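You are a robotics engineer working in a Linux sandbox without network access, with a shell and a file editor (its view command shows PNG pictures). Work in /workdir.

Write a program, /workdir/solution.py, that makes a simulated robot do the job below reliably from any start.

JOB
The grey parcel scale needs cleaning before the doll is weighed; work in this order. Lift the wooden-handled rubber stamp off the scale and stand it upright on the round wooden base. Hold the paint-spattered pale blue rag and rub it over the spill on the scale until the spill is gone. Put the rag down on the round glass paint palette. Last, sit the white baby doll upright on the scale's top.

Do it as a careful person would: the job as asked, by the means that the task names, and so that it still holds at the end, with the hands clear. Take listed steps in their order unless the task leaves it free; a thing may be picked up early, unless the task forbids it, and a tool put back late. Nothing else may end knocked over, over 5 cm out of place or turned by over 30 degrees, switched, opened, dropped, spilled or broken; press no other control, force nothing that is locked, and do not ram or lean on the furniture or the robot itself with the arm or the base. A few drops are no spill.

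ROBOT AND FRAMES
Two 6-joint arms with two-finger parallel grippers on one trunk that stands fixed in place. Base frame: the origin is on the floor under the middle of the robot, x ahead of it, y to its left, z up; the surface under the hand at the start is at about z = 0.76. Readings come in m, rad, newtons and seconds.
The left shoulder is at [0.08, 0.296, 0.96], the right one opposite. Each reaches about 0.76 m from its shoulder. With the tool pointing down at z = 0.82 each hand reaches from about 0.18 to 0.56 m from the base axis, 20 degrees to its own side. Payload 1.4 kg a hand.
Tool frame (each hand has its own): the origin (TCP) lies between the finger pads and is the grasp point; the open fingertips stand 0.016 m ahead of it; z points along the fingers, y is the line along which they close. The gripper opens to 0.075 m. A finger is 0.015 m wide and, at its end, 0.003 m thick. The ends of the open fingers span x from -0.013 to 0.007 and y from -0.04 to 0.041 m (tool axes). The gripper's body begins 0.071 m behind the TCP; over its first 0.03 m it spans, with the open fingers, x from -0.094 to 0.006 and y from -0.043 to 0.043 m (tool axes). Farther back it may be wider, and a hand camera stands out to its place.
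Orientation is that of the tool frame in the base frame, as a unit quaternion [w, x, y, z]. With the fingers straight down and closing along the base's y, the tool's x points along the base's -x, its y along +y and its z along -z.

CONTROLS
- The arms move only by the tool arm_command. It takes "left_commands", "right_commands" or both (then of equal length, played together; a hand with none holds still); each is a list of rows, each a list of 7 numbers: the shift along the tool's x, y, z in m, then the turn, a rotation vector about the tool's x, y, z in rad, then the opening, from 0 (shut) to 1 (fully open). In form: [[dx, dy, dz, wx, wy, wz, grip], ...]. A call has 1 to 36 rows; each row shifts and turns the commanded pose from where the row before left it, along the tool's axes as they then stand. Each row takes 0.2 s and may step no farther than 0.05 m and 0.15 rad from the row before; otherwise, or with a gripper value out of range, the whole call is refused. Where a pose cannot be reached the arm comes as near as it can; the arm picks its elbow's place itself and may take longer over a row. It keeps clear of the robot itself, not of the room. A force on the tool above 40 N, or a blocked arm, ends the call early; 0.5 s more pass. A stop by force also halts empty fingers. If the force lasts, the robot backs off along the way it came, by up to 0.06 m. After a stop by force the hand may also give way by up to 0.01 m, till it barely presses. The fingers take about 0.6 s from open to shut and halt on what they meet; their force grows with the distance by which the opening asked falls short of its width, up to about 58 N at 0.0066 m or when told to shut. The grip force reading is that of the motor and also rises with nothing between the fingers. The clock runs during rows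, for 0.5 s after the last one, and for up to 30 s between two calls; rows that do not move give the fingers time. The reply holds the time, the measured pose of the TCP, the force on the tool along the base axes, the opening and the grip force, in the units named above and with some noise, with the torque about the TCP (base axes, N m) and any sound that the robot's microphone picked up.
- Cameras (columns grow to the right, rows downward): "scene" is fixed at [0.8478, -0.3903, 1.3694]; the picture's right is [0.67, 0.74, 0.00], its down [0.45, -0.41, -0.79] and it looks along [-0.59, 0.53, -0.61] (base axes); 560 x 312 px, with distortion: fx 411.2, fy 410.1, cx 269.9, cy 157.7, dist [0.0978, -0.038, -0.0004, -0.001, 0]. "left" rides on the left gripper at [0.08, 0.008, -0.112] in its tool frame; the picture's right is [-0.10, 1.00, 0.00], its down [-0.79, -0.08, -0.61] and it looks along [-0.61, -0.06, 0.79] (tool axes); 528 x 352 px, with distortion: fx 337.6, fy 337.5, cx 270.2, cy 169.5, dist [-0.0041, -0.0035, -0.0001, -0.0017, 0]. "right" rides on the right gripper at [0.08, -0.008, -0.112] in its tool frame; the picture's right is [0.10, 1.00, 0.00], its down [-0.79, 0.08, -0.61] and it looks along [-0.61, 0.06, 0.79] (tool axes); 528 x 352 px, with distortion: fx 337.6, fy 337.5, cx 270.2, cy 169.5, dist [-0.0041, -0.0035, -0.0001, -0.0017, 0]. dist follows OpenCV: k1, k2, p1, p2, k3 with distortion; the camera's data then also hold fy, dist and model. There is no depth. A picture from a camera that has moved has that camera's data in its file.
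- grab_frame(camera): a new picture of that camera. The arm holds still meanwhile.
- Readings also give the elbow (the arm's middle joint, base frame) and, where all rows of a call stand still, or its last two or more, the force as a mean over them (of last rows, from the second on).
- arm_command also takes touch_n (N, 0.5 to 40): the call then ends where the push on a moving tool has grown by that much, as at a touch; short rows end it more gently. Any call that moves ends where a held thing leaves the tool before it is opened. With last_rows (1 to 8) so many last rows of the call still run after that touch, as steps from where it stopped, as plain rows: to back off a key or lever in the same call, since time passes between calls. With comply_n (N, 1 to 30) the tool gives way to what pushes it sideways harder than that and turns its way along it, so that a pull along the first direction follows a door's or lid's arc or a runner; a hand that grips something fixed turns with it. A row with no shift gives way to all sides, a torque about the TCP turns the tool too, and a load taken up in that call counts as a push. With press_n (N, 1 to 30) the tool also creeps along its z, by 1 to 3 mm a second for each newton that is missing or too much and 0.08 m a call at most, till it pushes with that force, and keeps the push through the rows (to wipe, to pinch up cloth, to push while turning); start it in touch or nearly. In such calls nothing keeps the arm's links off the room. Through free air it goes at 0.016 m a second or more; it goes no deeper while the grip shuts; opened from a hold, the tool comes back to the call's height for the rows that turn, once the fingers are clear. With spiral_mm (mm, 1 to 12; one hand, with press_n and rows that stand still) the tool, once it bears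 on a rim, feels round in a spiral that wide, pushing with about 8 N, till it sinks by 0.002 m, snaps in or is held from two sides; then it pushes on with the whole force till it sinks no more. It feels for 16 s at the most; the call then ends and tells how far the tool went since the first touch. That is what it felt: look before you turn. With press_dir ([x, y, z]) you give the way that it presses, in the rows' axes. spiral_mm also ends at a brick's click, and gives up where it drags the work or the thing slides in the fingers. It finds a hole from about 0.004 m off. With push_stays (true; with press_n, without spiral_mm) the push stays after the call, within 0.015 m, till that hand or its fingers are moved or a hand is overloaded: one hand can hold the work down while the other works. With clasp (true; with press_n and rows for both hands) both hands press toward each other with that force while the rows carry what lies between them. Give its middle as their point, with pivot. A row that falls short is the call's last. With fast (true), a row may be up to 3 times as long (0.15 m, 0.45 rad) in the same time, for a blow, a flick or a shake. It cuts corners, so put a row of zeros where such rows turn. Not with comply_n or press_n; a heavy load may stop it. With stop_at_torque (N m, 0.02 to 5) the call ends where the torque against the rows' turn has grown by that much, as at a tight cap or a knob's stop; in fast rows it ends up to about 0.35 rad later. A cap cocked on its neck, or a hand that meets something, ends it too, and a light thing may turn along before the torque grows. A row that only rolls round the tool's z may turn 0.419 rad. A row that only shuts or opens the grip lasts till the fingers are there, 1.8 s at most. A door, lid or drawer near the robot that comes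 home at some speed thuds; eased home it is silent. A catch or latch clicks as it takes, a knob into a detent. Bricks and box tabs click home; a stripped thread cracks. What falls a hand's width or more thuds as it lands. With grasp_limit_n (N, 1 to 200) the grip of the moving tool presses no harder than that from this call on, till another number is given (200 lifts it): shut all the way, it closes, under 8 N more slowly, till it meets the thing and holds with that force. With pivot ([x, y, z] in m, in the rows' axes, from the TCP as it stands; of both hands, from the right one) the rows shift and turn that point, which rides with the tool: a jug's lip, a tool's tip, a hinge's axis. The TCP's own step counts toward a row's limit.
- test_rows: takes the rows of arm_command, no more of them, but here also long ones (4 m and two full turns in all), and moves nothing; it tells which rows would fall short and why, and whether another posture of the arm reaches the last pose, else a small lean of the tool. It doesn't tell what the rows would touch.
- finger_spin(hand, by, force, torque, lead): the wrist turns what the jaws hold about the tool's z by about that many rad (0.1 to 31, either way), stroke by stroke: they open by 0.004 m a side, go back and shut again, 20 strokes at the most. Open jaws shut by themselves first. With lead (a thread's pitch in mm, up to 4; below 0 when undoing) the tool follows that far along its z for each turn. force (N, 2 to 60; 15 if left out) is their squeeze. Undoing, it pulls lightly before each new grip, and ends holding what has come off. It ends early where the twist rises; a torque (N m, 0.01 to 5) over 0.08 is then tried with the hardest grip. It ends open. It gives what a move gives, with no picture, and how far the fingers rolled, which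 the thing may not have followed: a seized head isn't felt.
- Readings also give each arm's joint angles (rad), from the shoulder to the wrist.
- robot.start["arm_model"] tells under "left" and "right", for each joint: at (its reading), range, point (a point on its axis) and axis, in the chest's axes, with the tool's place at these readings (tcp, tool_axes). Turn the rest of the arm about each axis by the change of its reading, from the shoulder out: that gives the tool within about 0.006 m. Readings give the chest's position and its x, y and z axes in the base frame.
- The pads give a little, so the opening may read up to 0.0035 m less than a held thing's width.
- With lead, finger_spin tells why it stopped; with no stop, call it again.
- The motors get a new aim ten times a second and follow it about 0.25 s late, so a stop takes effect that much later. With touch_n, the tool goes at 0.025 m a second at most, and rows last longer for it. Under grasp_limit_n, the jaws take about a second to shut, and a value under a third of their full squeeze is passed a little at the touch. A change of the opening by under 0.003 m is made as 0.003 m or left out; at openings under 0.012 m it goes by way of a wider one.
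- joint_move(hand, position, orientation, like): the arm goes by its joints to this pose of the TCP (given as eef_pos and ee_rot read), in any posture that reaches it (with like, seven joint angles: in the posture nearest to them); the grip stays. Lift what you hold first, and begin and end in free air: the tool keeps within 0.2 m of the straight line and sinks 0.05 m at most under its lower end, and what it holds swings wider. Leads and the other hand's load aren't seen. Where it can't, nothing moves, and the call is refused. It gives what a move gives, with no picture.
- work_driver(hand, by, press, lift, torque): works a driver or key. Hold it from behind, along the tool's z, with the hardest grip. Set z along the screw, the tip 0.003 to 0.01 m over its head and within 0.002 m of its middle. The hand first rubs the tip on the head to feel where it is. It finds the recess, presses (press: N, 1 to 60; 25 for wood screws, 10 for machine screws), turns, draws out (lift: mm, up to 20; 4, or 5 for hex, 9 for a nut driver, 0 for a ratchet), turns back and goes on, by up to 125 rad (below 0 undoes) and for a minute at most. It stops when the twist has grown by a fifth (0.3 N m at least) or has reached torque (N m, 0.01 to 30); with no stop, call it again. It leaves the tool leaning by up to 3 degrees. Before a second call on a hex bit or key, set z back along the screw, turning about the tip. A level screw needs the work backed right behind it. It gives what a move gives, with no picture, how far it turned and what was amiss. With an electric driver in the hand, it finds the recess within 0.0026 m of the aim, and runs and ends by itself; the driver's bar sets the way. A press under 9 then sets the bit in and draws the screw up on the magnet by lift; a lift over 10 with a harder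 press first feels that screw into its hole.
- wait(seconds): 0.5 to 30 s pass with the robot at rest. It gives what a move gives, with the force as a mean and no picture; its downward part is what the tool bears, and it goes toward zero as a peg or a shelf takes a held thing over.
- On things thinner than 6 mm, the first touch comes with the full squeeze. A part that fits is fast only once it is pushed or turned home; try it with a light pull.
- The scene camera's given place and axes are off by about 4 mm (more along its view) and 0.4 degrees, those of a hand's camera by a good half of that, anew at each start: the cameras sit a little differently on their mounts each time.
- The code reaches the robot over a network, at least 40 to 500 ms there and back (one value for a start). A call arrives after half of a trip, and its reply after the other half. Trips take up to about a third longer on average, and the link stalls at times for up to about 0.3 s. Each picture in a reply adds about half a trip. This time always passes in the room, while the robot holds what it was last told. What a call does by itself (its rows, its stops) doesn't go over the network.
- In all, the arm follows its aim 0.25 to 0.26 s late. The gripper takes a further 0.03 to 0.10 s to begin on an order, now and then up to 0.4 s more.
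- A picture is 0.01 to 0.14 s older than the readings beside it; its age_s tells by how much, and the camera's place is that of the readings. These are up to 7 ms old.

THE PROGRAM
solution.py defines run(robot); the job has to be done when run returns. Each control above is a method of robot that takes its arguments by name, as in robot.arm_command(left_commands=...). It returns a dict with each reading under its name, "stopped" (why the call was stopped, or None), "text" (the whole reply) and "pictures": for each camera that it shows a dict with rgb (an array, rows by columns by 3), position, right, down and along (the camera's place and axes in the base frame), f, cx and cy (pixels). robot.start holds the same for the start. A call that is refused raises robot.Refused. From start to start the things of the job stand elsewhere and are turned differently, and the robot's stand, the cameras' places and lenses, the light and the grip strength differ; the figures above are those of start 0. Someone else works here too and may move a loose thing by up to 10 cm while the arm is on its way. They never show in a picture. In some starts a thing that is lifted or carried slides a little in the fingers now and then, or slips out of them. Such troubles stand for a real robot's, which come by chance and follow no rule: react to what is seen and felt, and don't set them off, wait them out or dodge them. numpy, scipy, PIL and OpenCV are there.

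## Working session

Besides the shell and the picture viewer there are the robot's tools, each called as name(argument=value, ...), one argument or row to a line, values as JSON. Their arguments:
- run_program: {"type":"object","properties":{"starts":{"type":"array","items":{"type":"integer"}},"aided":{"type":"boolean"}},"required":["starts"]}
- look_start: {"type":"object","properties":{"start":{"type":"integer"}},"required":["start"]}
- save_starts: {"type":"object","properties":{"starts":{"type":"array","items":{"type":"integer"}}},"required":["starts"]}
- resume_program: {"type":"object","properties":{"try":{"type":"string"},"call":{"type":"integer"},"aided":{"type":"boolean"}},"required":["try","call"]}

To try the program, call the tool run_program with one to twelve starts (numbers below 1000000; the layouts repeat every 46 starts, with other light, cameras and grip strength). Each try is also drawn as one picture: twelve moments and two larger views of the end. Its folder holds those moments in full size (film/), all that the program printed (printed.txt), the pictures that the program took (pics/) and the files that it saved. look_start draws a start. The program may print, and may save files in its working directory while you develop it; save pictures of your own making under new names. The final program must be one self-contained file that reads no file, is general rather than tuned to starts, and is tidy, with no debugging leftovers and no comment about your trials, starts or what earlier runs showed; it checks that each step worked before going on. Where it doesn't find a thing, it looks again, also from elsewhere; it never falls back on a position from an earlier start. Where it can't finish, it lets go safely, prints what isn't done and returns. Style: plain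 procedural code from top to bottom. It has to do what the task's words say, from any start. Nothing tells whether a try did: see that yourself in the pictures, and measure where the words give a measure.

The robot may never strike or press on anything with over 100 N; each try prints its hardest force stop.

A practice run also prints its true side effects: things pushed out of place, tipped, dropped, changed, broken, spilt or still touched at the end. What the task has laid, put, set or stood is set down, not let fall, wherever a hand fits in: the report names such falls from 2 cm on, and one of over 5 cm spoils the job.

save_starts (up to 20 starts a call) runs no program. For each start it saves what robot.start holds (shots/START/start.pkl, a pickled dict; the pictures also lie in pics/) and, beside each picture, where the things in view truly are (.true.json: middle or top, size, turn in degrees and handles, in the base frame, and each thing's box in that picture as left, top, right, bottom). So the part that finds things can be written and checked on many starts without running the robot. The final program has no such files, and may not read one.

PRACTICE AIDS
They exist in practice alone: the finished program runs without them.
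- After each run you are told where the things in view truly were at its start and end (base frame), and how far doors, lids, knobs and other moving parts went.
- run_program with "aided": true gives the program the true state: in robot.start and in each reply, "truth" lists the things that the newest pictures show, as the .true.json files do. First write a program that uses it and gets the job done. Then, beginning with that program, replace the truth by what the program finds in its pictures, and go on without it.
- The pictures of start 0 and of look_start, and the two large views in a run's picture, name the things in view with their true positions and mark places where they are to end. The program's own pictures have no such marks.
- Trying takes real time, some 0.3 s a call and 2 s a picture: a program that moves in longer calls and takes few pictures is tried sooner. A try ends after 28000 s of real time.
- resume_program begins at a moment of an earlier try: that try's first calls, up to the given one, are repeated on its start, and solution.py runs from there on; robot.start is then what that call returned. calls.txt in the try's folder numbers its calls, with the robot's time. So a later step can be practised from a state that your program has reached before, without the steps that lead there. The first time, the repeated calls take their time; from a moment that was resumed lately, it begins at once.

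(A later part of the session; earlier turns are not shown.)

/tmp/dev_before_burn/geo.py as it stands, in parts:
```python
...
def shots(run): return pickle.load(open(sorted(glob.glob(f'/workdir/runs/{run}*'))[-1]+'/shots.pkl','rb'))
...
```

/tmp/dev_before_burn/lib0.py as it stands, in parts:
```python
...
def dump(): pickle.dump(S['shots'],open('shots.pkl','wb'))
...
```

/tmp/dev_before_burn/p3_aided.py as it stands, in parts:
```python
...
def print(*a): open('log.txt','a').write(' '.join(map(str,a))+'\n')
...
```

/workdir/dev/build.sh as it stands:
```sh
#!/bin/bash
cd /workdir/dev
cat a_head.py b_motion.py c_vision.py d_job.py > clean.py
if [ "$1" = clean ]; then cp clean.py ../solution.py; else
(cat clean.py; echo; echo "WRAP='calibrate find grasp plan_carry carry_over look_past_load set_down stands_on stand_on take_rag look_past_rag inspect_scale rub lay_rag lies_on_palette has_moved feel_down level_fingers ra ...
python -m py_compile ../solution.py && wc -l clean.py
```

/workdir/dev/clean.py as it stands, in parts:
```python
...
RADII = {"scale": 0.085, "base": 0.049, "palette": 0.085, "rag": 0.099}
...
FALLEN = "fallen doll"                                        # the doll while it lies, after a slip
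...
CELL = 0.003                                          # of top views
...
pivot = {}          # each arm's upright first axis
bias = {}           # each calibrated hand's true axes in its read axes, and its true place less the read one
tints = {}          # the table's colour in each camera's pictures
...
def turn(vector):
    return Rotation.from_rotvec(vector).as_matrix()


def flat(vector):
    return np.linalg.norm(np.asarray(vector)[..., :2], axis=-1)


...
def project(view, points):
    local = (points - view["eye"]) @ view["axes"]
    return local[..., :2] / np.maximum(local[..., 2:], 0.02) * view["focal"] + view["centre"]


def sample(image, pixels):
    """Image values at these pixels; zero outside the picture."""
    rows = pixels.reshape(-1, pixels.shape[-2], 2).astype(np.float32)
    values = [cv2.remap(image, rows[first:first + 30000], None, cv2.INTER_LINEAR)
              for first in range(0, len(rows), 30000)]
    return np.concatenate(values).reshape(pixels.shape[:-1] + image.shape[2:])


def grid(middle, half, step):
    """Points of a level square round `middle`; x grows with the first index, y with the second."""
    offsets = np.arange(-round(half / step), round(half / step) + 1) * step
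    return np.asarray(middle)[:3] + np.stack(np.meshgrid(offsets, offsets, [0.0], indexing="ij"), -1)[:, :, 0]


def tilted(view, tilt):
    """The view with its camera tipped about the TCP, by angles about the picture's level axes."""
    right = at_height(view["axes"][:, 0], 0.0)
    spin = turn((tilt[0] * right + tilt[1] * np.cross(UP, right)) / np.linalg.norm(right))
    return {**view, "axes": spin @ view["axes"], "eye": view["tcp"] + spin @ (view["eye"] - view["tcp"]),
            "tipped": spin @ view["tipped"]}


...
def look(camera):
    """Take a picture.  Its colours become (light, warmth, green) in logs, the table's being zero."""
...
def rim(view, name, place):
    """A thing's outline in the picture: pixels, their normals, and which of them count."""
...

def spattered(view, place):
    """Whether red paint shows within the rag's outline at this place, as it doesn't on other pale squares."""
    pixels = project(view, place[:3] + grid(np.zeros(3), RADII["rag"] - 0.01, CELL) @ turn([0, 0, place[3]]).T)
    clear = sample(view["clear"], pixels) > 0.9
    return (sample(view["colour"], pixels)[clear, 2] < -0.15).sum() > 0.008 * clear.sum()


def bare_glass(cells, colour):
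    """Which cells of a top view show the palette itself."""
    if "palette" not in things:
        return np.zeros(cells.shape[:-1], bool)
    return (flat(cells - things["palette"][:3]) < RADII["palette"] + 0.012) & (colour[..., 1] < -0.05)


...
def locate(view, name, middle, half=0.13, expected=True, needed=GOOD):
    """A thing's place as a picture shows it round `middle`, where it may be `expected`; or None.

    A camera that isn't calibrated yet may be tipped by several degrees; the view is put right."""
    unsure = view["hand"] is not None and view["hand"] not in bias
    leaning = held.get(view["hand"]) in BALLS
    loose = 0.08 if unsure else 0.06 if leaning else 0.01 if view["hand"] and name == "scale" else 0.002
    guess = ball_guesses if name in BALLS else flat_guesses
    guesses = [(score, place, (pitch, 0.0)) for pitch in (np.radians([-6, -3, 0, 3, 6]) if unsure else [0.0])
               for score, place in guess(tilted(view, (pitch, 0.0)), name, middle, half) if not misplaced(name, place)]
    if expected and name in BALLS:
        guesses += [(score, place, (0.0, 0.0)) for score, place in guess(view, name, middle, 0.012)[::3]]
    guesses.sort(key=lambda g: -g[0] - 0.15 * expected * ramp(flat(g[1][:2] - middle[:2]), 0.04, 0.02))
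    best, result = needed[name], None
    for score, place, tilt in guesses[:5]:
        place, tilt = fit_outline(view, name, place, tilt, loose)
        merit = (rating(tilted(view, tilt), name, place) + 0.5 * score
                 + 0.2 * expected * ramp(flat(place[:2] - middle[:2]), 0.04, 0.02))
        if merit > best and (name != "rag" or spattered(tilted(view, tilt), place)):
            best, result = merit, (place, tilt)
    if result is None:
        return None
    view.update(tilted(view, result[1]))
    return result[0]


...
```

```bash
cd /workdir/dev; cat a_head.py b_motion.py
```

```text
"""Clean the parcel scale and sit the doll on it.

Order of work: stamp from the scale to the wooden base, wipe the spill with the rag,
rag to the palette, doll onto the scale.  Lengths are in metres, in the base frame.
A thing's place is (x, y, z, yaw): that of its top, or of the stamp's knob or the doll's head.
"""
import functools
import itertools

import cv2
import numpy as np
from scipy.optimize import least_squares
from scipy.spatial.transform import Rotation

UP = np.array([0.0, 0.0, 1.0])
HANDS = ("left", "right")

# The flat things.
TABLE = 0.76
TOPS = {"scale": TABLE + 0.018, "base": TABLE + 0.012, "palette": TABLE + 0.013, "rag": TABLE + 0.002}
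RADII = {"scale": 0.085, "base": 0.049, "palette": 0.085, "rag": 0.099}
SYMMETRY = {"scale": 2 * np.pi, "rag": np.pi / 2}
SCALE_HALF = np.array([0.110, 0.085])
PAN = np.array([0.018, 0.0, 0.0])                     # middle of the weighing top, in the scale's axes
RUB_HALF = 0.058                                      # the fingers stay this near to that middle
DISPLAY, BUTTON = (-0.085, 0.0), (-0.086, -0.054)

# The tall things are held by a ball: the stamp's knob, the doll's head.
FALLEN = "fallen doll"                                        # the doll while it lies, after a slip
BALLS = {"stamp": 0.0155, "doll": 0.0285, FALLEN: 0.0285}
STANDS = {"stamp": 0.061, "doll": 0.100, FALLEN: 0.032}       # the ball's middle over the surface
NECKS = {"stamp": 0.2, "doll": 0.35, FALLEN: 1.0}             # radii under that middle where the neck begins
GRIPS = {"stamp": (0.023, 0.039), "doll": (0.044, 0.070), FALLEN: (0.044, 0.070), "rag": (0.001, 0.011)}
# What hangs under the TCP when a thing is held, as rings: (radius, height).
LOADS = {"stamp": [(0.015, 0.012), (0.035, -0.04), (0.035, -0.061)],
         "doll": [(0.028, 0.015), (0.065, -0.04), (0.075, -0.1)],
         FALLEN: [(0.1, 0.03), (0.12, -0.04), (0.08, -0.11)],
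         "rag": [(0.03, 0.0), (0.045, -0.06), (0.045, -0.125)]}

# Where an empty hand looks at a thing from: so far beside its usual place, so far short of it.
VIEWPOINTS = ((0.0, 0.0), (0.0, -0.06), (0.07, 0.06), (-0.07, 0.06))
# Where a hand with the stamp or the doll sees its target from: so far short of it, so far beside it.
OUTLOOKS = {"stamp": [(0.10, 0.13), (0.05, 0.12), (0.15, 0.17)], "doll": [(0.15, 0.09), (0.20, 0.12), (0.11, 0.07)]}

# Vision.
CELL = 0.003                                          # of top views
FAINT_EDGE = 0.01
TRUST = {"scale": 60, "base": 8, "palette": 8, "rag": 2, "stamp": 12, "doll": 5, FALLEN: 5}
GOOD = {"scale": 0.7, "base": 0.82, "palette": 0.75, "rag": 0.55, "stamp": 0.92, "doll": 0.72, FALLEN: 0.72}
FAIR = {"scale": 0.56, "base": 0.62, "palette": 0.38, "rag": 0.45}      # will do where a part is hidden
SHIFTS = {"scale": 0.028, "base": 0.02, "palette": 0.02, "rag": 0.02}   # least that the scene camera is sure of

# The robot.
TRAVEL_HEIGHT = 0.945                                 # the whole hand is higher than the doll here
LOOK_HEIGHT = 0.975
SLAB_FRONT, SLAB_TOP = 0.16, 0.855                    # of the slab that carries the arms
PAD_X = -0.003                                        # the middle of the finger pads, along the tool's x
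WRIST = np.array([-0.044, 0.0, -0.240])               # the wrist's pitch joint, in tool axes
REACH = 0.5                                           # from shoulder to wrist, short of a stretched arm
FARTHEST = 0.7                                        # from an arm's first axis to a thing that it can work on
LEANS = np.radians([0, 8, 16, 22, 28, 34, 40, 46, 52, 58, -10, -20])
FLATTEST = np.radians(72)                             # beyond this lean the hand's camera hangs too low
TWISTS = (0.0, 0.3, -0.3, 0.6, -0.6, 0.9, -0.9)       # of the hand against the arm's heading
MARGINS = (0.018, 0.003)                              # room wanted, room needed

robot = None
now = {}            # newest readings
grip = {}           # opening last asked of each hand
held = {}           # what each hand holds
pivot = {}          # each arm's upright first axis
bias = {}           # each calibrated hand's true axes in its read axes, and its true place less the read one
tints = {}          # the table's colour in each camera's pictures
things = {}         # each thing's place when last seen
overview = {}       # each thing's place when last seen by the scene camera
crumpled = set()    # the rag, once it has been pinched


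# ---------------------------------------------------------------- geometry

def turn(vector):
    return Rotation.from_rotvec(vector).as_matrix()


def flat(vector):
    return np.linalg.norm(np.asarray(vector)[..., :2], axis=-1)


def ramp(value, zero, one):
    return np.clip((value - zero) / (one - zero), 0.0, 1.0)


def at_height(point, z):
    return np.array([point[0], point[1], z])


def heading(angle):
    return np.array([np.cos(angle), np.sin(angle), 0.0])


def attitude(yaw, lean):
    """Tool axes: fingers down, then leaning toward the heading yaw."""
    return turn([0, 0, yaw]) @ turn([0, -lean, 0]) @ np.diag([-1.0, 1.0, -1.0])


def bearing(hand, point):
    """Heading of a point as seen from the arm's first axis."""
    return np.arctan2(point[1] - pivot[hand][1], point[0] - pivot[hand][0])


def polar(hand, distance, angle, z):
    return at_height(pivot[hand] + distance * heading(angle), z)


def on_scale(points):
    """From the scale's axes to the base frame."""
    return things["scale"][:3] + points @ turn([0, 0, things["scale"][3]]).T


def floor(points):
    """Height of the surface under these points."""
    height = np.full(points.shape[:-1], TABLE)
    if "scale" in things:
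        local = (points - things["scale"][:3]) @ turn([0, 0, things["scale"][3]])
        height = np.where((abs(local[..., :2]) < SCALE_HALF).all(-1), TOPS["scale"], height)
    if "base" in things:
        height = np.where(flat(points - things["base"][:3]) < RADII["base"], TOPS["base"], height)
    return height


def load_points(name):
    return np.array([at_height(radius * heading(k * np.pi / 6), z) for radius, z in LOADS[name] for k in range(12)])


# ---------------------------------------------------------------- moving the arms

def read_pose(hand):
    w, x, y, z = now[hand + "_ee_rot"]
    return np.array(now[hand + "_eef_pos"]), Rotation.from_quat([x, y, z, w]).as_matrix()


def pose(hand):
    """The tool's pose, freed of the error that its camera has shown."""
    (point, axes), (spin, shift) = read_pose(hand), bias.get(hand, (np.eye(3), 0.0))
    return point + shift, axes @ spin


def as_read(hand, point, axes):
    spin, shift = bias.get(hand, (np.eye(3), 0.0))
    return point - shift, axes @ spin.T


def path(hand, start, end, step=0.03):
    """Poses from start to end, in an arc round the arm's first axis."""
    (p0, axes0), (p1, axes1) = start, end
    a0, a1 = bearing(hand, p0), bearing(hand, p1)
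    r0, r1 = flat(p0 - pivot[hand]), flat(p1 - pivot[hand])
    twist = Rotation.from_matrix(axes0.T @ turn([0, 0, a0 - a1]) @ axes1).as_rotvec()
    length = np.linalg.norm([r1 - r0, (a1 - a0) * max(r0, r1), p1[2] - p0[2]])
    count = int(max(length / step, (np.linalg.norm(twist) + abs(a1 - a0)) / 0.13)) + 1
    return [(polar(hand, r0 + t * (r1 - r0), a0 + t * (a1 - a0), p0[2] + t * (p1[2] - p0[2])),
             turn([0, 0, t * (a1 - a0)]) @ axes0 @ turn(t * twist)) for t in np.arange(1, count + 1) / count]


def path_through(hand, stops, step=0.03):
    return [p for start, end in zip([pose(hand)] + stops, stops) for p in path(hand, start, end, step)]


def rows_through(hand, poses):
    poses = [as_read(hand, *p) for p in poses]
    rows = []
    for (p0, axes0), (p1, axes1) in zip([read_pose(hand)] + poses, poses):
        spin = Rotation.from_matrix(axes0.T @ axes1).as_rotvec()
        rows.append([float(v) for v in (*axes0.T @ (p1 - p0), *spin, grip[hand])])
    return rows


def fills_grip(hand, name):
    """Whether the shut fingers stand as far apart as they do with this thing between them."""
    narrowest, widest = GRIPS[name]
    return narrowest < now[hand + "_opening"] < widest


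def has_lost(hand):
    """Whether a thing has left the fingers; it is then noted as being under them."""
    if hand not in held or fills_grip(hand, held[hand]):
        return False
    name = held.pop(hand)
    things[name] = np.append(at_height(pose(hand)[0], things[name][2]), 0.0)
    return True


def play(hand, rows, **options):
    """Run rows.  Returns whether they ran to their end without anything leaving the fingers."""
    for first in range(0, len(rows), 36):
        if has_lost(hand):
            return False
        now.update(robot.arm_command(**{hand + "_commands": rows[first:first + 36]}, **options))
        stopped = now["stopped"]
        if stopped and hand in held:
            now.update(robot.wait(seconds=1.5))         # emptied fingers take this long to shut
        if has_lost(hand) or stopped:
            return False
    return True


def move(hand, point, axes=None, step=0.03, within=None):
    """Move the tool; with `within`, make up for the soft joints till it is that near."""
    goal = (np.array(point[:3]), pose(hand)[1] if axes is None else axes)
    for _ in range(4):
        if not play(hand, rows_through(hand, path_through(hand, [goal], step))):
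            return False
        if within is None or not within < np.linalg.norm(pose(hand)[0] - goal[0]) < 0.04:
            break
    return True


def nudge(hand, shift):
    """Shift the commanded pose by a small vector of the base frame."""
    return play(hand, [[float(v) for v in (*read_pose(hand)[1].T @ shift, 0, 0, 0, grip[hand])]])


def set_grip(hand, opening, **options):
    grip[hand] = opening
    play(hand, [[0, 0, 0, 0, 0, 0, opening]], **options)


def travel(hand, point, axes, within=None):
    """Go to a pose by way of the height at which the hand clears everything."""
    if pose(hand)[0][2] < TRAVEL_HEIGHT - 0.012:
        if not move(hand, at_height(pose(hand)[0], TRAVEL_HEIGHT), within=0.012):
            return False
    if point[2] < TRAVEL_HEIGHT - 0.012 and not move(hand, at_height(point, TRAVEL_HEIGHT), axes, step=0.04):
        return False
    return move(hand, point, axes, step=0.04, within=within)


def park(hand):
    """Take the hand up and out to its own side."""
    side = 0.7 * np.sign(pivot[hand][1])
    point = polar(hand, 0.22, side, 0.98)
    return np.linalg.norm(pose(hand)[0] - point) < 0.03 or travel(hand, point, attitude(side, 0.0))


def feel_down(hand, lowest, force=6.0):
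    """Lower the tool in small steps till it stands still and presses with `force`.

    Friction in the joints shows both as force and as short stalls, so both signs are needed.
    Returns whether the tool met something above `lowest`."""
    if not nudge(hand, -0.01 * UP):
        return False
    heights = [pose(hand)[0][2]]
    while heights[-1] > lowest and nudge(hand, -0.003 * UP):
        heights.append(pose(hand)[0][2])
        stalled = np.sum(np.array(heights) < heights[-1] + 0.0025) - 1
        push = now[hand + "_wrist_force"][2]
        if stalled >= force / 1.2 or (stalled >= 2 and push > force) or push > force + 8:
            return True
    return False


def level_fingers(hand):
    """Roll the open hand off the fingertip that it bears on, till the other one bears too."""
    last = 0.0
    for _ in range(6):
        torque = read_pose(hand)[1][:, 0] @ now[hand + "_wrist_torque"]
        if abs(torque) < 0.15 or torque * last < 0:
            return
        play(hand, [[0, 0, 0.0007, 0.025 if torque > 0 else -0.025, 0, 0, grip[hand]]])
        last = torque


# ---------------------------------------------------------------- choosing how to hold the hand

def hand_points(opening):
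    """Points on the outside of the gripper and its camera, in tool axes."""
    points = [(x, y, z) for x in (-0.094, -0.044, 0.006) for y in (-0.045, 0, 0.045) for z in (-0.071, -0.1)]
    points += [(x, y, z) for x in (0.06, 0.1) for y in (-0.03, 0, 0.03) for z in (-0.095, -0.135)]
    points += [(0.03, 0, -0.12), (-0.01, 0, -0.17), (0.0, 0, -0.24)]
    finger = [(0, 0.003, 0.016), (0, 0.008, -0.015), (0, 0.025, -0.05), (-0.05, 0.012, -0.035)]
    return np.array(points + [(x, side * (y + opening / 2), z) for x, y, z in finger for side in (-1, 1)])


def room(hand, name, poses):
    """Least room of a hand at work on one thing: to the slab, the other tall things and the end of its reach."""
    shape = hand_points(now[hand + "_opening"] if hand in held else 0.075)
    points = np.vstack([point + shape @ axes.T for point, axes in poses]
                       + [point + load_points(name) for point, _ in poses if held.get(hand) in BALLS])
    wrists = np.array([point + axes @ WRIST - pivot[hand] for point, axes in (as_read(hand, *p) for p in poses)])
    gaps = [REACH - np.hypot(flat(wrists) - 0.02, wrists[:, 2]),
            np.maximum(points[:, 0] - SLAB_FRONT, points[:, 2] - SLAB_TOP)]
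    for other in BALLS.keys() & things.keys() - {name}:
        ball, radius, foot = things[other][:3], BALLS[other], LOADS[other][-1][0]
        for wide, top in ((radius + 0.004, radius + 0.003), (foot, -0.03)):
            gaps.append(np.maximum(flat(points - ball) - wide, points[:, 2] - ball[2] - top))
    return np.concatenate(gaps).min()


def feasible(hand, poses):
    """Whether the arm, coming from above, gets to these poses."""
    angle = bearing(hand, poses[0][0])
    entry = (polar(hand, 0.3, angle, TRAVEL_HEIGHT), attitude(angle, 0.2))
    return "short" not in robot.test_rows(**{hand + "_commands": rows_through(hand, [entry] + poses)})["text"]


def suits(hand, name, poses, margin):
    return room(hand, name, poses) > margin and feasible(hand, poses)


def choose_axes(hand, name, points, leans=LEANS, back=0.0, margins=MARGINS, twists=TWISTS):
    """The first tool axes that suit these points and the way in from `back` behind the first of them, or None."""
    angle = bearing(hand, points[0])
    for margin, lean, twist in itertools.product(margins, leans, twists):
        axes = attitude(angle + twist, lean)
        way_in = [points[0] - share * back * axes[:, 2] - margin / 2 * heading(angle) for share in (1.0, 0.5)]
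        if suits(hand, name, [(point, axes) for point in [*way_in, *points]], margin):
            return axes
    return None
```

```bash
cd /workdir/dev; cat d_job.py
```

```text
# ---------------------------------------------------------------- looking for things

def look_at(hand, point, aside=0.0, back=0.0):
    """A picture from above, with the point before the fingers or `aside` of them."""
    distance = flat(point[:3] - pivot[hand])
    angle = bearing(hand, point) + aside / max(distance, 0.25)
    reach = max(0.15, np.interp(distance, (0.22, 0.40, 0.65), (0.15, 0.32, 0.43)) - back)
    axes = attitude(angle, np.interp(distance, (0.40, 0.65), (0.0, 0.33)))
    while reach < 0.25 and not feasible(hand, [(polar(hand, reach, angle, LOOK_HEIGHT), axes)]):
        reach += 0.025
    if hand not in held:
        grip[hand] = 1.0
    travel(hand, polar(hand, reach, angle, LOOK_HEIGHT), axes)
    return look(hand)


def confirm(name, hand):
    """Look at a thing's last place from several sides, and follow it if it has moved.  Returns the picture."""
    for _ in range(3):
        last = things[name]
        views = (look_at(hand, last, aside, back) for aside, back in VIEWPOINTS)
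        view = next((view for view in views if spot(view, name)), None)
        if not view or flat(things[name] - last) < 0.04:
            return view
    return None


def find(name, hand):
    """Get a close picture of a thing: at its last place, or else after a search over the table."""
    view = confirm(name, hand) if name in things else None
    side = np.sign(pivot[hand][1])
    places = [polar(hand, distance, side * angle, TABLE) for distance, angles in
              ((0.22, (0.4, -0.1, -0.55)), (0.34, (0.5, 0.0, -0.5, -0.95)), (0.52, (0.25, -0.2, -0.6, -1.0)))
              for angle in angles]
    start = things.get(name, polar(hand, 0.4, -0.4 * side, TABLE))[:3]
    for place in sorted(places, key=lambda place: flat(place - start)):
        if view:
            break
        if spot(look_at(hand, place), name, place, 0.27):
            view = confirm(name, hand)
    if not view:
        things.pop(name, None)
    return view


def calibrate(hand):
    """Learn from the scale's outline how far the hand is turned and shifted against its readings."""
    known = things.get("scale")
    view = find("scale", hand)
    if not view:
        return False
    (point, axes), place, swing = pose(hand), things["scale"], 0.0
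    if known is None or flat(place - known) > 0.04:
        known = place
    elif np.cos(known[3] - place[3]) > np.cos(0.18):
        swing = known[3] - place[3]
    things["scale"] = np.array([known[0], known[1], TOPS["scale"], place[3] + swing])
    spin = turn([0, 0, swing])
    bias[hand] = axes.T @ spin @ view["tipped"] @ axes, things["scale"][:3] - point - spin @ (place[:3] - point)
    return True


def has_moved(name):
    """Whether the scene camera sees that a thing has left its noted place, which then follows.

    With one end hidden by the arm, the scale's outline also fits turned or a little aside; that is no move."""
    last, limit = (overview[name], SHIFTS[name]) if name in overview else (things[name], 0.035)
    place = locate(look("scene"), name, last, needed=FAIR)
    if place is None or (name == "scale" and np.cos(place[3] - things[name][3]) < 0.8):
        return False
    overview[name], skew = place, things[name] - last
    if flat(place - last) < limit or flat(place - things[name]) < min(flat(skew), 0.03):
        return False
    things[name] = np.append((place + skew if flat(skew) < 0.03 else place)[:2], things[name][2:])
    return True


# ---------------------------------------------------------------- standing the stamp and the doll somewhere

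def seat(target):
    """The point of a target that a thing is to stand on."""
    return at_height(on_scale(PAN) if target == "scale" else things[target], TOPS[target])


def plan_carry(hand, name, target):
    """A lean and tool axes that suit both the grasp and the target, so that the thing stays upright."""
    ball, goal = things[name][:3], seat(target) + STANDS[name] * UP
    for margin, lean in itertools.product(MARGINS, LEANS):
        if choose_axes(hand, name, [goal, goal + 0.035 * UP], [lean], 0.06, [margin]) is not None:
            axes = choose_axes(hand, name, [ball, ball + 0.04 * UP], [lean], 0.09, [margin])
            if axes is not None:
                return lean, axes
    return None, None


def grasp(hand, name, axes, blind=0.0):
    """Steer the open fingers round the knob or head by the hand's camera, and shut them.

    Nearer than `blind`, where the hand's shadow may hide it, the camera needn't see it."""
    grip[hand] = 1.0
    for back, tolerance in ((0.095, 0.02), (0.05, 0.006), (-0.002, 0.0035)):
        short = axes @ (PAD_X, 0.0, back)
        for _ in range(3):
            aim = things[name][:3] - short
            if pose(hand)[0][2] > TRAVEL_HEIGHT - 0.012 and flat(aim - pose(hand)[0]) > 0.06:
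                arrived = travel(hand, aim, axes)
            else:
                arrived = move(hand, aim, axes, step=0.015, within=0.8 * tolerance)
            seen = arrived and (spot(look(hand), name) or spot(look(hand), name))
            off = np.linalg.norm(things[name][:3] - short - pose(hand)[0])
            if not arrived or off > 0.035 or (back > blind and not seen):
                return False
            if off < tolerance:
                break
    set_grip(hand, 0.0, grasp_limit_n=30)
    if fills_grip(hand, name):
        held[hand] = name
    return hand in held


def let_go(hand):
    """Open the fingers and draw them back along their length."""
    held.pop(hand, None)
    set_grip(hand, 1.0)
    point, axes = pose(hand)
    if point[2] < 0.9:
        move(hand, point - 0.07 * axes[:, 2] + 0.005 * UP, step=0.02)


def set_down(hand):
    """Lower the held stamp or doll till it stands, and let go."""
    name, point = held[hand], pose(hand)[0]
    standing = floor(point) + STANDS[name]
    if point[2] > standing + 0.035 and not move(hand, at_height(point, standing + 0.025), step=0.015):
        return
    feel_down(hand, TABLE + STANDS[name] - 0.02)
    if hand in held:
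        things[name] = np.append(pose(hand)[0], 0.0)
        nudge(hand, 0.007 * UP)
        let_go(hand)


def carry_to(hand, point, axes, within=None):
    """Take the held thing to a pose, low over the table and round or over what is in its way."""
    name, (start, start_axes) = held[hand], pose(hand)
    outward = heading(bearing(hand, (start + point) / 2))
    routes = [path_through(hand, [(point, axes)], 0.02)]
    for shift in (0.05 * outward, -0.05 * outward, 0.1 * outward, -0.1 * outward, 0.12 * UP):
        routes.append(path_through(hand, [(start + shift, start_axes), (point + shift, axes), (point, axes)], 0.02))
    risks = [sum(max(0.012 - room(hand, name, [p]), 0.0) for p in route) for route in routes]
    if not play(hand, rows_through(hand, routes[np.argmin(risks)])):
        return False
    return within is None or move(hand, point, axes, within=within)


def look_past_load(hand, target, lean, height):
    """Find a target anew with the stamp or the doll in the hand, which hides the picture's middle."""
    name, goal = held[hand], seat(target)
    distance, angle = flat(goal - pivot[hand]), bearing(hand, goal)
    side = 1 if bearing(hand, pose(hand)[0]) > angle else -1
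    for z, way, (back, aside) in itertools.product((height, 0.99), (side, -side), OUTLOOKS[name]):
        turned = angle + way * aside / distance
        stop = polar(hand, distance - back, turned, z), attitude(turned, lean)
        if suits(hand, name, [stop], 0.01):
            if not carry_to(hand, *stop):
                return False
            seen = spot(look(hand), target, beyond=0.045 if target in overview else 0.03)
            if has_moved(target) or seen:
                return True
    return False


def carry_over(hand, target, lean, offset):
    """Bring the held thing over its target.  `offset` is by how much the arm, so leaning, has to aim past."""
    name, point = held[hand], pose(hand)[0]
    height = TOPS["scale"] + 0.022 + STANDS[name]
    lifted = np.array([max(point[0], SLAB_FRONT + LOADS[name][-1][0] + 0.02), point[1], height])
    if not move(hand, lifted, step=0.012, within=0.005):
        return False
    for _ in range(3):
        if not look_past_load(hand, target, lean, height):
            return False
        swing = bearing(hand, seat(target)) - bearing(hand, point)
        goal = at_height(seat(target) + turn([0, 0, swing]) @ offset, height)
        axes = choose_axes(hand, name, [goal, goal - 0.025 * UP], [lean], 0.04)
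        if axes is None:
            axes = choose_axes(hand, name, [goal, goal - 0.025 * UP], [lean + 0.06, lean + 0.12], 0.04)
        if axes is None or not carry_to(hand, goal, axes, within=0.004):
            return False
        if not has_moved(target):
            return True
    return False


def stands_on(hand, name, target, tolerance):
    """Whether the hand's camera sees the knob or head at its standing height over the target's middle."""
    view = find(target, hand)
    return bool(view) and spot(view, name, seat(target), 0.06) and flat(things[name][:3] - seat(target)) < tolerance


def stand_on(hand, name, target, tolerance):
    """Stand the stamp or the doll upright on its target."""
    for tries in range(6):
        if not (find(target, hand) and find(name, hand)):
            return False
        seen = things[name][:3]
        lean, axes = plan_carry(hand, name, target)
        if axes is None:
            return False
        if not grasp(hand, name, axes, blind=0.06 if tries > 1 else 0.0):
            let_go(hand)
            continue
        origin = pose(hand)
        offset = (origin[0] - seen) * (flat(origin[0] - seen) < 0.03)
        if not carry_over(hand, target, lean, offset) and hand in held:
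            carry_to(hand, at_height(origin[0], pose(hand)[0][2]), origin[1], within=0.005)
        if hand in held:
            set_down(hand)
        if hand not in held and stands_on(hand, name, target, tolerance):
            return True
        if hand in held:
            return False
    return False


# ---------------------------------------------------------------- raising the doll after a fall

def body_heading(hand):
    """The heading from the fallen doll's head to its body, as seen from several sides."""
    head, angles = things[FALLEN][:3], np.arange(72) * np.pi / 36
    rays = np.array([head + np.outer(np.linspace(0.035, 0.09, 12), heading(angle)) for angle in angles])
    signs, seen = sum(body_signs(look_at(hand, head, aside, back), rays) for aside, back in VIEWPOINTS)
    scores = (signs / (seen + 0.2)).mean(1)
    return angles[(np.exp(8 * np.cos(angles - angles[:, None])) @ scores).argmax()]


def plan_raising(hand, toward):
    """Tool axes to take the fallen doll's head with, and a pose about a quarter turn on, in which the doll sits."""
    head = things[FALLEN][:3]
    body = head + 0.04 * heading(toward)
    goals = [place + STANDS["doll"] * UP for place in (seat("scale"), at_height(body, floor(body)))]
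    for lean, margin, way, goal in itertools.product(np.radians([30, 40, 20, 10, 0]), MARGINS, (-1, 1), goals):
        twist = (toward + (way > 0) * np.pi - bearing(hand, head)) % (2 * np.pi) - np.pi
        axes = attitude(bearing(hand, head) + twist, way * lean)
        if suits(hand, FALLEN, [(point, axes) for point in (head - 0.095 * axes[:, 2], head, head + 0.1 * UP)], margin):
            raised = -way * min(np.pi / 2 - lean, FLATTEST)
            twists = sorted(np.linspace(-2.1, 2.1, 15), key=lambda other: abs(other - twist))
            upright = choose_axes(hand, FALLEN, [goal, goal + 0.05 * UP], [raised], 0.07, [margin], twists)
            if upright is not None:
                return axes, goal + 0.05 * UP, upright
    return None


def raise_doll(hand):
    """Take the fallen doll by its head, turn it upright and sit it down."""
    things.pop("doll", None)
    plan = find("scale", hand) and find(FALLEN, hand) and plan_raising(hand, body_heading(hand))
    if not plan:
        return False
    axes, over, upright = plan
    if not grasp(hand, FALLEN, axes):
        let_go(hand)
        return False
    if move(hand, at_height(pose(hand)[0], over[2]), step=0.012):
        carry_to(hand, over, upright, within=0.005)
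    if hand not in held:
        return False
    held[hand], things["doll"] = "doll", things.pop(FALLEN)
    set_down(hand)
    point = pose(hand)[0]
    return hand not in held and move(hand, at_height(point, LOOK_HEIGHT), attitude(bearing(hand, point), 0.3))


def seat_doll():
    """Sit the doll on the scale.  If it falls over on the way, raise it with whichever hand can."""
    if park("left") and stand_on("right", "doll", "scale", 0.035):
        return True
    for hand, other in 2 * [("right", "left"), ("left", "right")]:
        if not held and park(other) and raise_doll(hand):
            if stands_on(hand, "doll", "scale", 0.035) or stand_on(hand, "doll", "scale", 0.035):
                return True
    return False


# ---------------------------------------------------------------- the rag

def find_heap(hand):
    """Look for the crumpled rag where the fingers left it, from several sides if need be."""
    for aside, back in VIEWPOINTS:
        view = look_at(hand, things["rag"], aside, back)
        heap = locate_heap(view, things["rag"])
        if heap is not None:
            things["rag"] = heap
            return view
    return None


def take_rag(hand):
    """Pinch the rag at its middle and lift it."""
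    for _ in range(5):
        lies_flat = "rag" not in crumpled or not find_heap(hand)
        if lies_flat and not find("rag", hand):
            return False
        rag = things["rag"]
        surface = floor(rag[:3])
        axes = choose_axes(hand, "rag", [at_height(rag, surface + 0.015), at_height(rag, 0.92)])
        if axes is None:
            return False
        grip[hand] = 0.8
        travel(hand, at_height(rag, surface + 0.1), axes)
        if lies_flat and not (spot(look(hand), "rag") and flat(things["rag"] - rag) < 0.03):
            continue
        above = at_height(things["rag"], surface + (0.04 if lies_flat else 0.055))
        if not move(hand, above, axes, within=0.005) or (lies_flat and has_moved("rag")):
            continue
        feel_down(hand, surface - 0.01, force=14 if lies_flat else 10)
        level_fingers(hand)
        set_grip(hand, 0.0, grasp_limit_n=200)
        crumpled.add("rag")
        if fills_grip(hand, "rag"):
            held[hand] = "rag"
            move(hand, at_height(pose(hand)[0], TRAVEL_HEIGHT), within=0.012)
        if hand in held:
            return True
        let_go(hand)
    return False


def look_past_rag(hand, target):
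    """Find a target anew with the rag in the hand, which hides the picture's middle."""
    for aside, back in ((0.16, 0.05), (-0.16, 0.05), (0.24, 0.1), (0.05, 0.2)):
        view = look_at(hand, things[target], aside, back)
        if hand not in held:
            return False
        if spot(view, target, beyond=0.025):
            return True
    return False


def inspect_scale(hand):
    """The stained points of the scale's top, or None.  Two pictures, as glare hides a part in each."""
    view = find("scale", hand)
    if not view:
        return None
    points = [stains(view)]
    view = look_at(hand, on_scale(PAN), back=0.1)
    if spot(view, "scale"):
        points.append(stains(view))
    park(hand)
    return np.vstack(points)


def strokes(points, along, margin):
    """Turning points of a zigzag over these points of the scale's top; `along` is 0 or 1, for x or y."""
    points = np.clip(points, PAN - RUB_HALF, PAN + RUB_HALF)
    across = points[:, 1 - along]
    low, high = np.clip([across.min() - margin, across.max() + margin], *(PAN[1 - along] + (-RUB_HALF, RUB_HALF)))
    corners = []
    for count, line in enumerate(np.linspace(low, high, int((high - low) / 0.012) + 2)):
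        near = points[abs(across - line) <= abs(across - line).min() + 0.012, along]
        half = max(np.ptp(near) / 2 + 0.012, 0.04) * (-1) ** count
        for end in (near.min() + near.max()) / 2 + np.array([half, -half]):
            corners.append((line, end, 0.0) if along else (end, line, 0.0))
    return np.clip(corners, PAN - RUB_HALF, PAN + RUB_HALF)


def rub(hand, zigzag):
    """Rub the held rag over the scale's top, from one of these points to the next.  Returns whether it did."""
    if not look_past_rag(hand, "scale"):
        return False
    corners = on_scale(zigzag)
    for name in BALLS.keys() & things.keys():
        away = (corners - things[name][:3]) * (1, 1, 0)
        corners += away * np.maximum((BALLS[name] + 0.072) / flat(away) - 1, 0.0)[:, None]
    middle = corners.mean(0)
    axes = choose_axes(hand, "rag", [middle + 0.15 * UP, *(corners + 0.015 * UP)])
    if axes is None or not travel(hand, middle + 0.045 * UP, axes, within=0.005) or has_moved("scale"):
        return False
    if not feel_down(hand, TOPS["scale"], force=4):
        return False
    height = pose(hand)[0][2]
    poses = path_through(hand, [(at_height(point, height), axes) for point in [*corners, middle]], 0.015)
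    return play(hand, rows_through(hand, poses), press_n=3, press_dir=[float(v) for v in -read_pose(hand)[1][2]])


def wipe_scale(hand, other):
    """Rub the spill with the rag in one hand, till the other hand's camera sees none of it."""
    if not take_rag(hand):
        return False
    waiting, rubs = pose(hand), 0               # over the rag's old place, where the table is free
    for _ in range(12):
        if hand not in held and not take_rag(hand):
            return False
        if not travel(hand, *waiting):
            continue
        points = inspect_scale(other)
        if points is None:
            return False
        specks = 0 if rubs < 3 else 8 if rubs < 6 else 80      # what outlasts many rubs is noise in the picture
        if rubs and len(points) <= specks:
            return True
        points = points if len(points) else grid(PAN, 0.04, 0.04).reshape(-1, 3)
        rubs += rub(hand, strokes(points, 1 - rubs % 2, 0.02 if rubs else 0.006))
    return False


def lies_on_palette(hand):
    """Whether the hand's camera sees the rag on the palette's middle."""
    view = find_heap(hand)
    return bool(view) and spot(view, "palette", needed=FAIR) and flat(things["rag"] - things["palette"]) < 0.05


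def lay_rag(hand):
    """Lower the rag onto the palette and let go of it."""
    for _ in range(5):
        if hand not in held and not take_rag(hand):
            return False
        if not look_past_rag(hand, "palette"):
            continue
        palette = things["palette"][:3]
        axes = choose_axes(hand, "rag", [palette + 0.03 * UP, palette + 0.15 * UP])
        if axes is None:
            return False
        if not travel(hand, palette + 0.14 * UP, axes, within=0.005) or has_moved("palette"):
            continue
        if move(hand, palette + 0.035 * UP, axes, step=0.015, within=0.005):
            things["rag"] = np.append(palette, 0.0)
            let_go(hand)
            if lies_on_palette(hand):
                return True
    return False


# ---------------------------------------------------------------- the job

def prepare():
    """Take a first look over the table and calibrate both hands."""
    for hand in HANDS:
        park(hand)
    view = look("scene")
    for name in ("scale", "base", "palette", "rag", "doll"):
        spot(view, name, np.array([0.42, 0.05, TABLE]), 0.42)
    overview.update(things)
    if not (calibrate("left") and find("palette", "left") and park("left") and calibrate("right")):
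        return False
    things["stamp"] = np.append(on_scale(PAN) + STANDS["stamp"] * UP, 0.0)
    return bool(find("doll", "right"))


def clear_hand(hand):
    """Put down what the hand still holds, and take it away."""
    if held.get(hand) == "rag":
        point = pose(hand)[0]
        move(hand, at_height(point, floor(point) + 0.04), step=0.02)
        let_go(hand)
    elif hand in held:
        set_down(hand)
    return park(hand)


def attempt(step, *arguments):
    """Whether a step works; it doesn't if the robot refuses one of its calls."""
    try:
        return step(*arguments)
    except robot.Refused as refusal:
        print("The robot refused a call:", refusal)
        return False


def run(the_robot):
    global robot
    robot = the_robot
    for record in (now, held, bias, tints, things, overview, crumpled):
        record.clear()
    now.update(robot.start)
    for hand in HANDS:
        grip[hand] = 1.0
        pivot[hand] = at_height(robot.start["arm_model"][hand]["point"][0], now["chest position"][2])

    steps = [("find the things", prepare),
             ("stand the stamp on the wooden base", lambda: stand_on("right", "stamp", "base", 0.025)),
             ("wipe the spill off the scale", lambda: park("right") and wipe_scale("left", "right")),
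             ("put the rag on the palette", lambda: lay_rag("left")),
             ("sit the doll on the scale", seat_doll)]
    while steps and attempt(steps[0][1]):
        print("Done:", steps.pop(0)[0])
    for task, _ in steps:
        print("Not done:", task)
    for hand in HANDS:
        attempt(clear_hand, hand)
```

```bash
cd /workdir/dev; cat t_head2.py; cat off.py; cat f_blind.py; cat t_false2.py; cat t_first.py
```

```text
from off import *
import os
def feats(v,p):
    pixels,_,_=rim(v,'doll',p); m=project(v,p[:3]); within=m+np.multiply.outer((0.15,0.3,0.45,0.6,0.75,0.85),pixels-m)
    cl=sample(v['clear'],within)>0.9; c=sample(v['colour'],within)[cl]
    w3=m+np.multiply.outer((0.3,0.6,0.85),pixels-m); c3=sample(v['clear'],w3); fill=(likeness('doll',sample(v['colour'],w3))*c3).sum()/(c3.sum()+1)
    if not len(c): return None
    return dict(fill=fill,col=np.mean(abs(c[:,2])>0.08),red=np.mean(c[:,2]<-0.1),sdg=c[:,2].std(),sdw=c[:,1].std(),warm=np.median(c[:,1]),green=np.median(c[:,2]),seen=cl.mean(),r=rating(v,'doll',p))
out=[]
files=[f for f in sorted(glob.glob('/workdir/runs/*/shots.pkl')) if int(f.split('/')[-2][:3]) in (29,33,35,45,55,56,57)]
for f in files[int(sys.argv[1])::2]:
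    S=pickle.load(open(f,'rb')); run=f.split('/')[-2]
    for i,s in enumerate(S):
        T=true(s,'doll')
        if T is None or s['held']: continue
        if s['cam']=='right' and 'doll' in s['things'] and s['bias'].get('right') and (s['tag'].endswith(('find','grasp')) or 'search' in s):
            v=view_of(s); mid=things['doll'] if 'search' not in s else s['search']
            if 'search' not in s and np.abs(project(v,mid[:3])-v['centre']).max()>230: continue
            if 'search' in s and not run.endswith(('6033','6010')): continue
            p=locate(v,'doll',mid,0.27 if 'search' in s else 0.13,'search' not in s)
        elif i==0:
            v=view_of(s); p=locate(v,'doll',np.array([0.42,0.05,TABLE]),0.42,False)
        else: continue
        if p is not None:
            F=feats(v,p)
            if F: out.append((run,i,s['cam'],float(flat(p[:3]-T)),F))
pickle.dump(out,open(f'head{sys.argv[1]}.pkl','wb'))
import pickle,glob,sys,time
from mont import *
exec(open('/workdir/dev/clean.py').read())
pivot.update(left=np.array([0.06,0.3,0.96]),right=np.array([0.06,-0.3,0.96]))
TN=dict(scale='parcel scale',base='display base',palette='glass lid palette',rag='paint rag',stamp='rubber stamp',doll='doll head')
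def shots(run): return pickle.load(open(f'/workdir/runs/{run}/shots.pkl','rb'))
class Fake:
    def grab_frame(s,camera): return {'pictures':{camera:s.pic}}
robot=Fake()
def state(s):
    for d,k in ((now,'r'),(bias,'bias'),(held,'held'),(things,'things')): d.clear(); d.update(s[k])
    for h in bias:
        if np.ndim(bias[h][1])==0: bias[h]=(bias[h][0],bias[h][1]*UP)
    crumpled.clear(); crumpled.update(set(s.get('handled',s.get('crumpled',())))&{'rag'})
    tints.clear(); tints.update({k:list(v) for k,v in s['tints'].items()})
def view_of(s):
    state(s); robot.pic=s['pic']; return look(s['cam'])
def true(s,name):
    for t in s['truth']:
        if t['name']==TN[name] and 'top' not in t: return np.array(t['handles'][0] if name in BALLS else t['centre'])
def br(im):
    m=np.percentile(im,97); return np.clip(im*(max(1,200/m)),0,255).astype(np.uint8)

def prepare():
    for hand in HANDS:
        park(hand)
    look("scene")
    if not (calibrate("left") and find("palette", "left") and park("left") and calibrate("right")):
        return False
    things["stamp"] = np.append(on_scale(PAN) + STANDS["stamp"] * UP, 0.0)
    things["doll"] = np.array([things["palette"][0] - 0.10, things["palette"][1] - 0.17, 0.87, 0.0])
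    things["rag"] = np.array([things["scale"][0] + 0.28, things["scale"][1] - 0.01, 0.762, 0.0])
    return bool(find("doll", "right"))
# every search picture x every thing: what does the search accept, and how good does it rate it?
from off import *
import os
part=int(sys.argv[1]); out=[]
RUNS=sorted(os.path.basename(d) for d in glob.glob('/workdir/runs/056_*'))[part::2]
ORDER=dict(scale=[],palette=['scale'],base=['scale','palette'],rag=['scale','palette','base'],doll=['scale','palette'],stamp=['scale','palette','base'])
def spatter(v,p):
    cells=p[:3]+(grid(np.zeros(3),0.09,CELL)@turn([0,0,p[3]]).T); px=project(v,cells); cl=sample(v['clear'],px)>0.9; c=sample(v['colour'],px)[cl]
    return (float((c[:,2]<-0.15).mean()),float(likeness('rag',c).mean())) if len(c) else (0,0)
for run in RUNS:
    S=shots(run); T={n:true(S[-1],n) for n in TN}
    for i,s in enumerate(S):
        if 'search' not in s: continue
        for name in list(TN)+['scale0']:
            raw=name=='scale0'; name=name.rstrip('0')
            if name in('palette','base','stamp') or (raw and s['cam']=='right'): continue
            if s['cam']=='left' and name in('base','stamp','doll') or s['cam']=='right' and name in('rag','palette'): continue
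            v=view_of(dict(s,bias={}) if raw else s); known={k:x for k,x in things.items() if k in ORDER[name]}; things.clear(); things.update(known)
            p=locate(v,name,s['search'],0.27,False)
            if p is not None:
                out.append((run,i,s['cam']+'-raw'*raw,name,p,float(flat(p[:3]-T[name])),float(rating(v,name,p)),spatter(v,p) if name=='rag' else None))
pickle.dump(out,open(f'false{part}.pkl','wb'))
# first scene picture and every rag look of the logged aided runs: old against new code
import sys,pickle,glob,numpy as np,importlib.util,collections
def load(f):
    sp=importlib.util.spec_from_file_location(f[:-3],f); m=importlib.util.module_from_spec(sp); sp.loader.exec_module(m)
    m.pivot.update(left=np.array([0.06,0.3,0.96]),right=np.array([0.06,-0.3,0.96])); return m
M=[load('old_clean.py'),load('clean.py')]
TN=dict(scale='parcel scale',base='display base',palette='glass lid palette',rag='paint rag',doll='doll head')
def true(s,name):
    for t in s['truth']:
        if t['name']==TN[name] and 'top' not in t: return np.array(t['handles'][0] if name=='doll' else t['centre'])
def view(m,s):
    for d,k in ((m.now,'r'),(m.bias,'bias'),(m.held,'held'),(m.things,'things')): d.clear(); d.update(s[k])
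    m.tints.clear(); m.tints.update({k:list(v) for k,v in s['tints'].items()}); m.grab=lambda c:s['pic']; return m.look(s['cam'])
st=collections.Counter()
files=[f for f in sorted(glob.glob('/workdir/runs/*/shots.pkl')) if int(f.split('/')[-2][:3]) in (24,25,29,33,35,45,50,51,55,56)]
for f in files[int(sys.argv[1])::2]:
    S=pickle.load(open(f,'rb')); run=f.split('/')[-2]
    if not S or not S[0]['truth']: continue
    T={n:next((true(s,n) for s in S if true(s,n) is not None),None) for n in TN}
    res=[]
    for k,m in enumerate(M):
        v=view(m,S[0]); m.things.clear(); r={}
        for n in TN:
            ok=m.spot(v,n,np.array([0.42,0.05,0.76]),0.42); r[n]='none' if not ok else 'ok' if T[n] is None or m.flat(m.things[n][:3]-T[n])<0.04 else 'FALSE'
            st['first',n,k,r[n]]+=1
            if r[n]=='FALSE' and k: print(run,'first',n,np.round(m.things[n],2),flush=True)
        res.append(r)
    if res[0]!=res[1]: print(run,'first differs',{n:(res[0][n],res[1][n]) for n in TN if res[0][n]!=res[1][n]},flush=True)
    for i,s in enumerate(S):
        if 'take_rag' in s['tag'] and not s['held'] and not s['crumpled'] and 'rag' in s['things'] and M[0].flat(s['things']['rag'][:3]-T['rag'])<0.05:
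            r=[]
            for k,m in enumerate(M):
                v=view(m,s); p=m.locate(v,'rag',m.things['rag'],needed=m.FAIR if s['cam']=='scene' else m.GOOD)
                r.append('none' if p is None else 'ok' if m.flat(p[:3]-T['rag'])<0.03 else 'FALSE'); st['rag',s['cam'],k,r[-1]]+=1
            if r[0]!=r[1]: print(run,i,s['cam'],r,flush=True)
pickle.dump(st,open(f'first{sys.argv[1]}.pkl','wb'))
```

```bash
cd /workdir/dev; mkdir -p ../dev_bak8; cp a_head.py b_motion.py c_vision.py d_job.py clean.py ../dev_bak8/; cp clean.py old_clean.py
python - <<'E'
s=open('c_vision.py').read()
old=s[s.index('def spattered(view, place):'):s.index('def bare_glass')]
new='''def rightly_marked(view, name, place):
    """Whether a rag at this place shows red paint, unlike other pale squares, and a head none, unlike the palette."""
    if name == "rag":
        pixels = project(view, place[:3] + grid(np.zeros(3), RADII["rag"] - 0.01, CELL) @ turn([0, 0, place[3]]).T)
    elif name in ("doll", FALLEN):
        middle = project(view, place[:3])
        pixels = middle + np.multiply.outer(np.linspace(0.15, 0.85, 6), rim(view, name, place)[0] - middle)
    else:
        return True
    green = sample(view["colour"], pixels)[sample(view["clear"], pixels) > 0.9, 2]
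    if not len(green):
        return False
    if name == "rag":
        return np.mean(green < -0.15) > 0.008
    return np.mean(abs(green) > 0.08) < 0.08 and np.median(green) < 0.009


'''
s=s.replace(old,new)
s=s.replace('''if merit > best and (name != "rag" or spattered(tilted(view, tilt), place)):''','''if merit > best and rightly_marked(tilted(view, tilt), name, place):''')
open('c_vision.py','w').write(s)
E
./build.sh clean; awk 'length>120' clean.py
cat > t_veto.py <<'E'
# every logged picture with the doll in view: old against new code, for the standing and the fallen doll
import sys,pickle,glob,numpy as np,importlib.util,collections
def load(f):
    sp=importlib.util.spec_from_file_location(f[:-3],f); m=importlib.util.module_from_spec(sp); sp.loader.exec_module(m)
    m.pivot.update(left=np.array([0.06,0.3,0.96]),right=np.array([0.06,-0.3,0.96])); return m
M=[load('old_clean.py'),load('clean.py')]
def true(s):
    for t in s['truth']:
        if t['name']=='doll head' and 'top' not in t: return np.array(t['handles'][0])
def view(m,s):
    for d,k in ((m.now,'r'),(m.bias,'bias'),(m.held,'held'),(m.things,'things')): d.clear(); d.update(s[k])
    for h in m.bias:
        if np.ndim(m.bias[h][1])==0: m.bias[h]=(m.bias[h][0],m.bias[h][1]*m.UP)
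    m.tints.clear(); m.tints.update({k:list(v) for k,v in s['tints'].items()}); m.grab=lambda c:s['pic']; return m.look(s['cam'])
st=collections.Counter(); G=[]
files=[f for f in sorted(glob.glob('/workdir/runs/*/shots.pkl')) if int(f.split('/')[-2][:3])>=24]
for f in files[int(sys.argv[1])::2]:
    try: S=pickle.load(open(f,'rb'))
    except Exception: continue
    run=f.split('/')[-2]
    for i,s in enumerate(S):
        if 'tints' not in s or s['held']: continue
        T=true(s) if s.get('truth') else None
        if i==0 and s['cam']=='scene': name,mid,half,ex='doll',np.array([0.42,0.05,0.76]),0.42,False
        elif s['cam']!='scene' and s['cam'] in s['bias'] and 'fallen doll' in s['things']: name,mid,half,ex='fallen doll',s['things']['fallen doll'],0.13,True
        elif s['cam']=='right' and 'right' in s['bias'] and 'doll' in s['things'] and s['tag'].endswith(('find','grasp')) and 'search' not in s: name,mid,half,ex='doll',s['things']['doll'],0.13,True
        else: continue
        v=view(M[0],s)
        if s['cam']!='scene' and np.abs(M[0].project(v,mid[:3])-v['centre']).max()>230: continue
        p=M[0].locate(v,name,mid,half,ex)
        if p is None: continue
        view(M[1],s); ok=M[1].rightly_marked(v,name,p)
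        kind='?' if T is None else 'true' if M[0].flat(p[:3]-T)<0.04 else 'false'
        m=M[0]; c=m.project(v,p[:3]); px=c+np.multiply.outer(np.linspace(0.15,0.85,6),m.rim(v,name,p)[0]-c); g=m.sample(v['colour'],px)[m.sample(v['clear'],px)>0.9,2]
        G.append((run,i,name,s['cam'],kind,bool(ok),float(np.mean(abs(g)>0.08)),float(np.median(g))))
        if not ok or kind=='false': print(G[-1],flush=True)
pickle.dump(G,open(f'veto{sys.argv[1]}.pkl','wb'))
E
nproc; (OMP_NUM_THREADS=1 python t_veto.py 0 > o0.txt 2>&1 &) ; OMP_NUM_THREADS=1 timeout 560 python t_veto.py 1 > o1.txt 2>&1; cat o0.txt o1.txt
```

```text
1219 clean.py
2
('050_start3001', 26, 'doll', 'right', 'false', True, 0.0, -0.012524864636361599)
('050_start3003', 27, 'doll', 'right', 'false', True, 0.0, 0.00174138811416924)
('050_start3003', 37, 'doll', 'right', 'false', False, 0.1875, 0.01580168306827545)
('050_start3003', 41, 'doll', 'right', 'false', False, 0.1875, 0.014953020960092545)
('050_start3003', 45, 'doll', 'right', 'false', False, 0.20833333333333334, 0.01620250567793846)
('050_start3003', 49, 'doll', 'right', 'false', False, 0.19166666666666668, 0.01631380245089531)
('050_start3003', 53, 'doll', 'right', 'false', False, 0.20416666666666666, 0.01684335246682167)
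('050_start3005', 35, 'doll', 'right', 'false', True, 0.0, 0.004615733399987221)
('050_start3005', 39, 'doll', 'right', 'false', True, 0.0, 0.006095557939261198)
('025_start2395', 122, 'doll', 'right', 'false', True, 0.0, -0.010606656782329082)
('033_start68', 0, 'doll', 'scene', 'false', True, 0.0, -0.009901825338602066)
('051_start3005', 37, 'doll', 'right', 'false', True, 0.0, 0.005284716375172138)
('051_start3005', 41, 'doll', 'right', 'false', True, 0.0, 0.004981000907719135)
('051_start3007', 43, 'doll', 'right', 'false', True, 0.0, -0.009060194715857506)
('051_start3007', 44, 'doll', 'right', 'false', True, 0.0, -0.0075881751254200935)
('051_start3007', 48, 'doll', 'right', 'false', True, 0.0, -0.008586306124925613)
('051_start3007', 49, 'doll', 'right', 'false', True, 0.0, -0.009167090058326721)
('051_start3007', 56, 'doll', 'right', 'false', True, 0.0, -0.0095207579433918)
('051_start3007', 57, 'doll', 'right', 'false', True, 0.0, -0.008415043354034424)
('051_start3007', 66, 'doll', 'right', 'false', True, 0.0, -0.0077699231915175915)
('051_start3007', 68, 'doll', 'right', 'false', True, 0.0, -0.008075598627328873)
('051_start3007', 75, 'doll', 'right', 'false', True, 0.0, -0.008306520991027355)
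('051_start3007', 77, 'doll', 'right', 'false', True, 0.0, -0.00814912375062704)
('051_start3007', 78, 'doll', 'right', 'false', True, 0.0, -0.008558308705687523)
```

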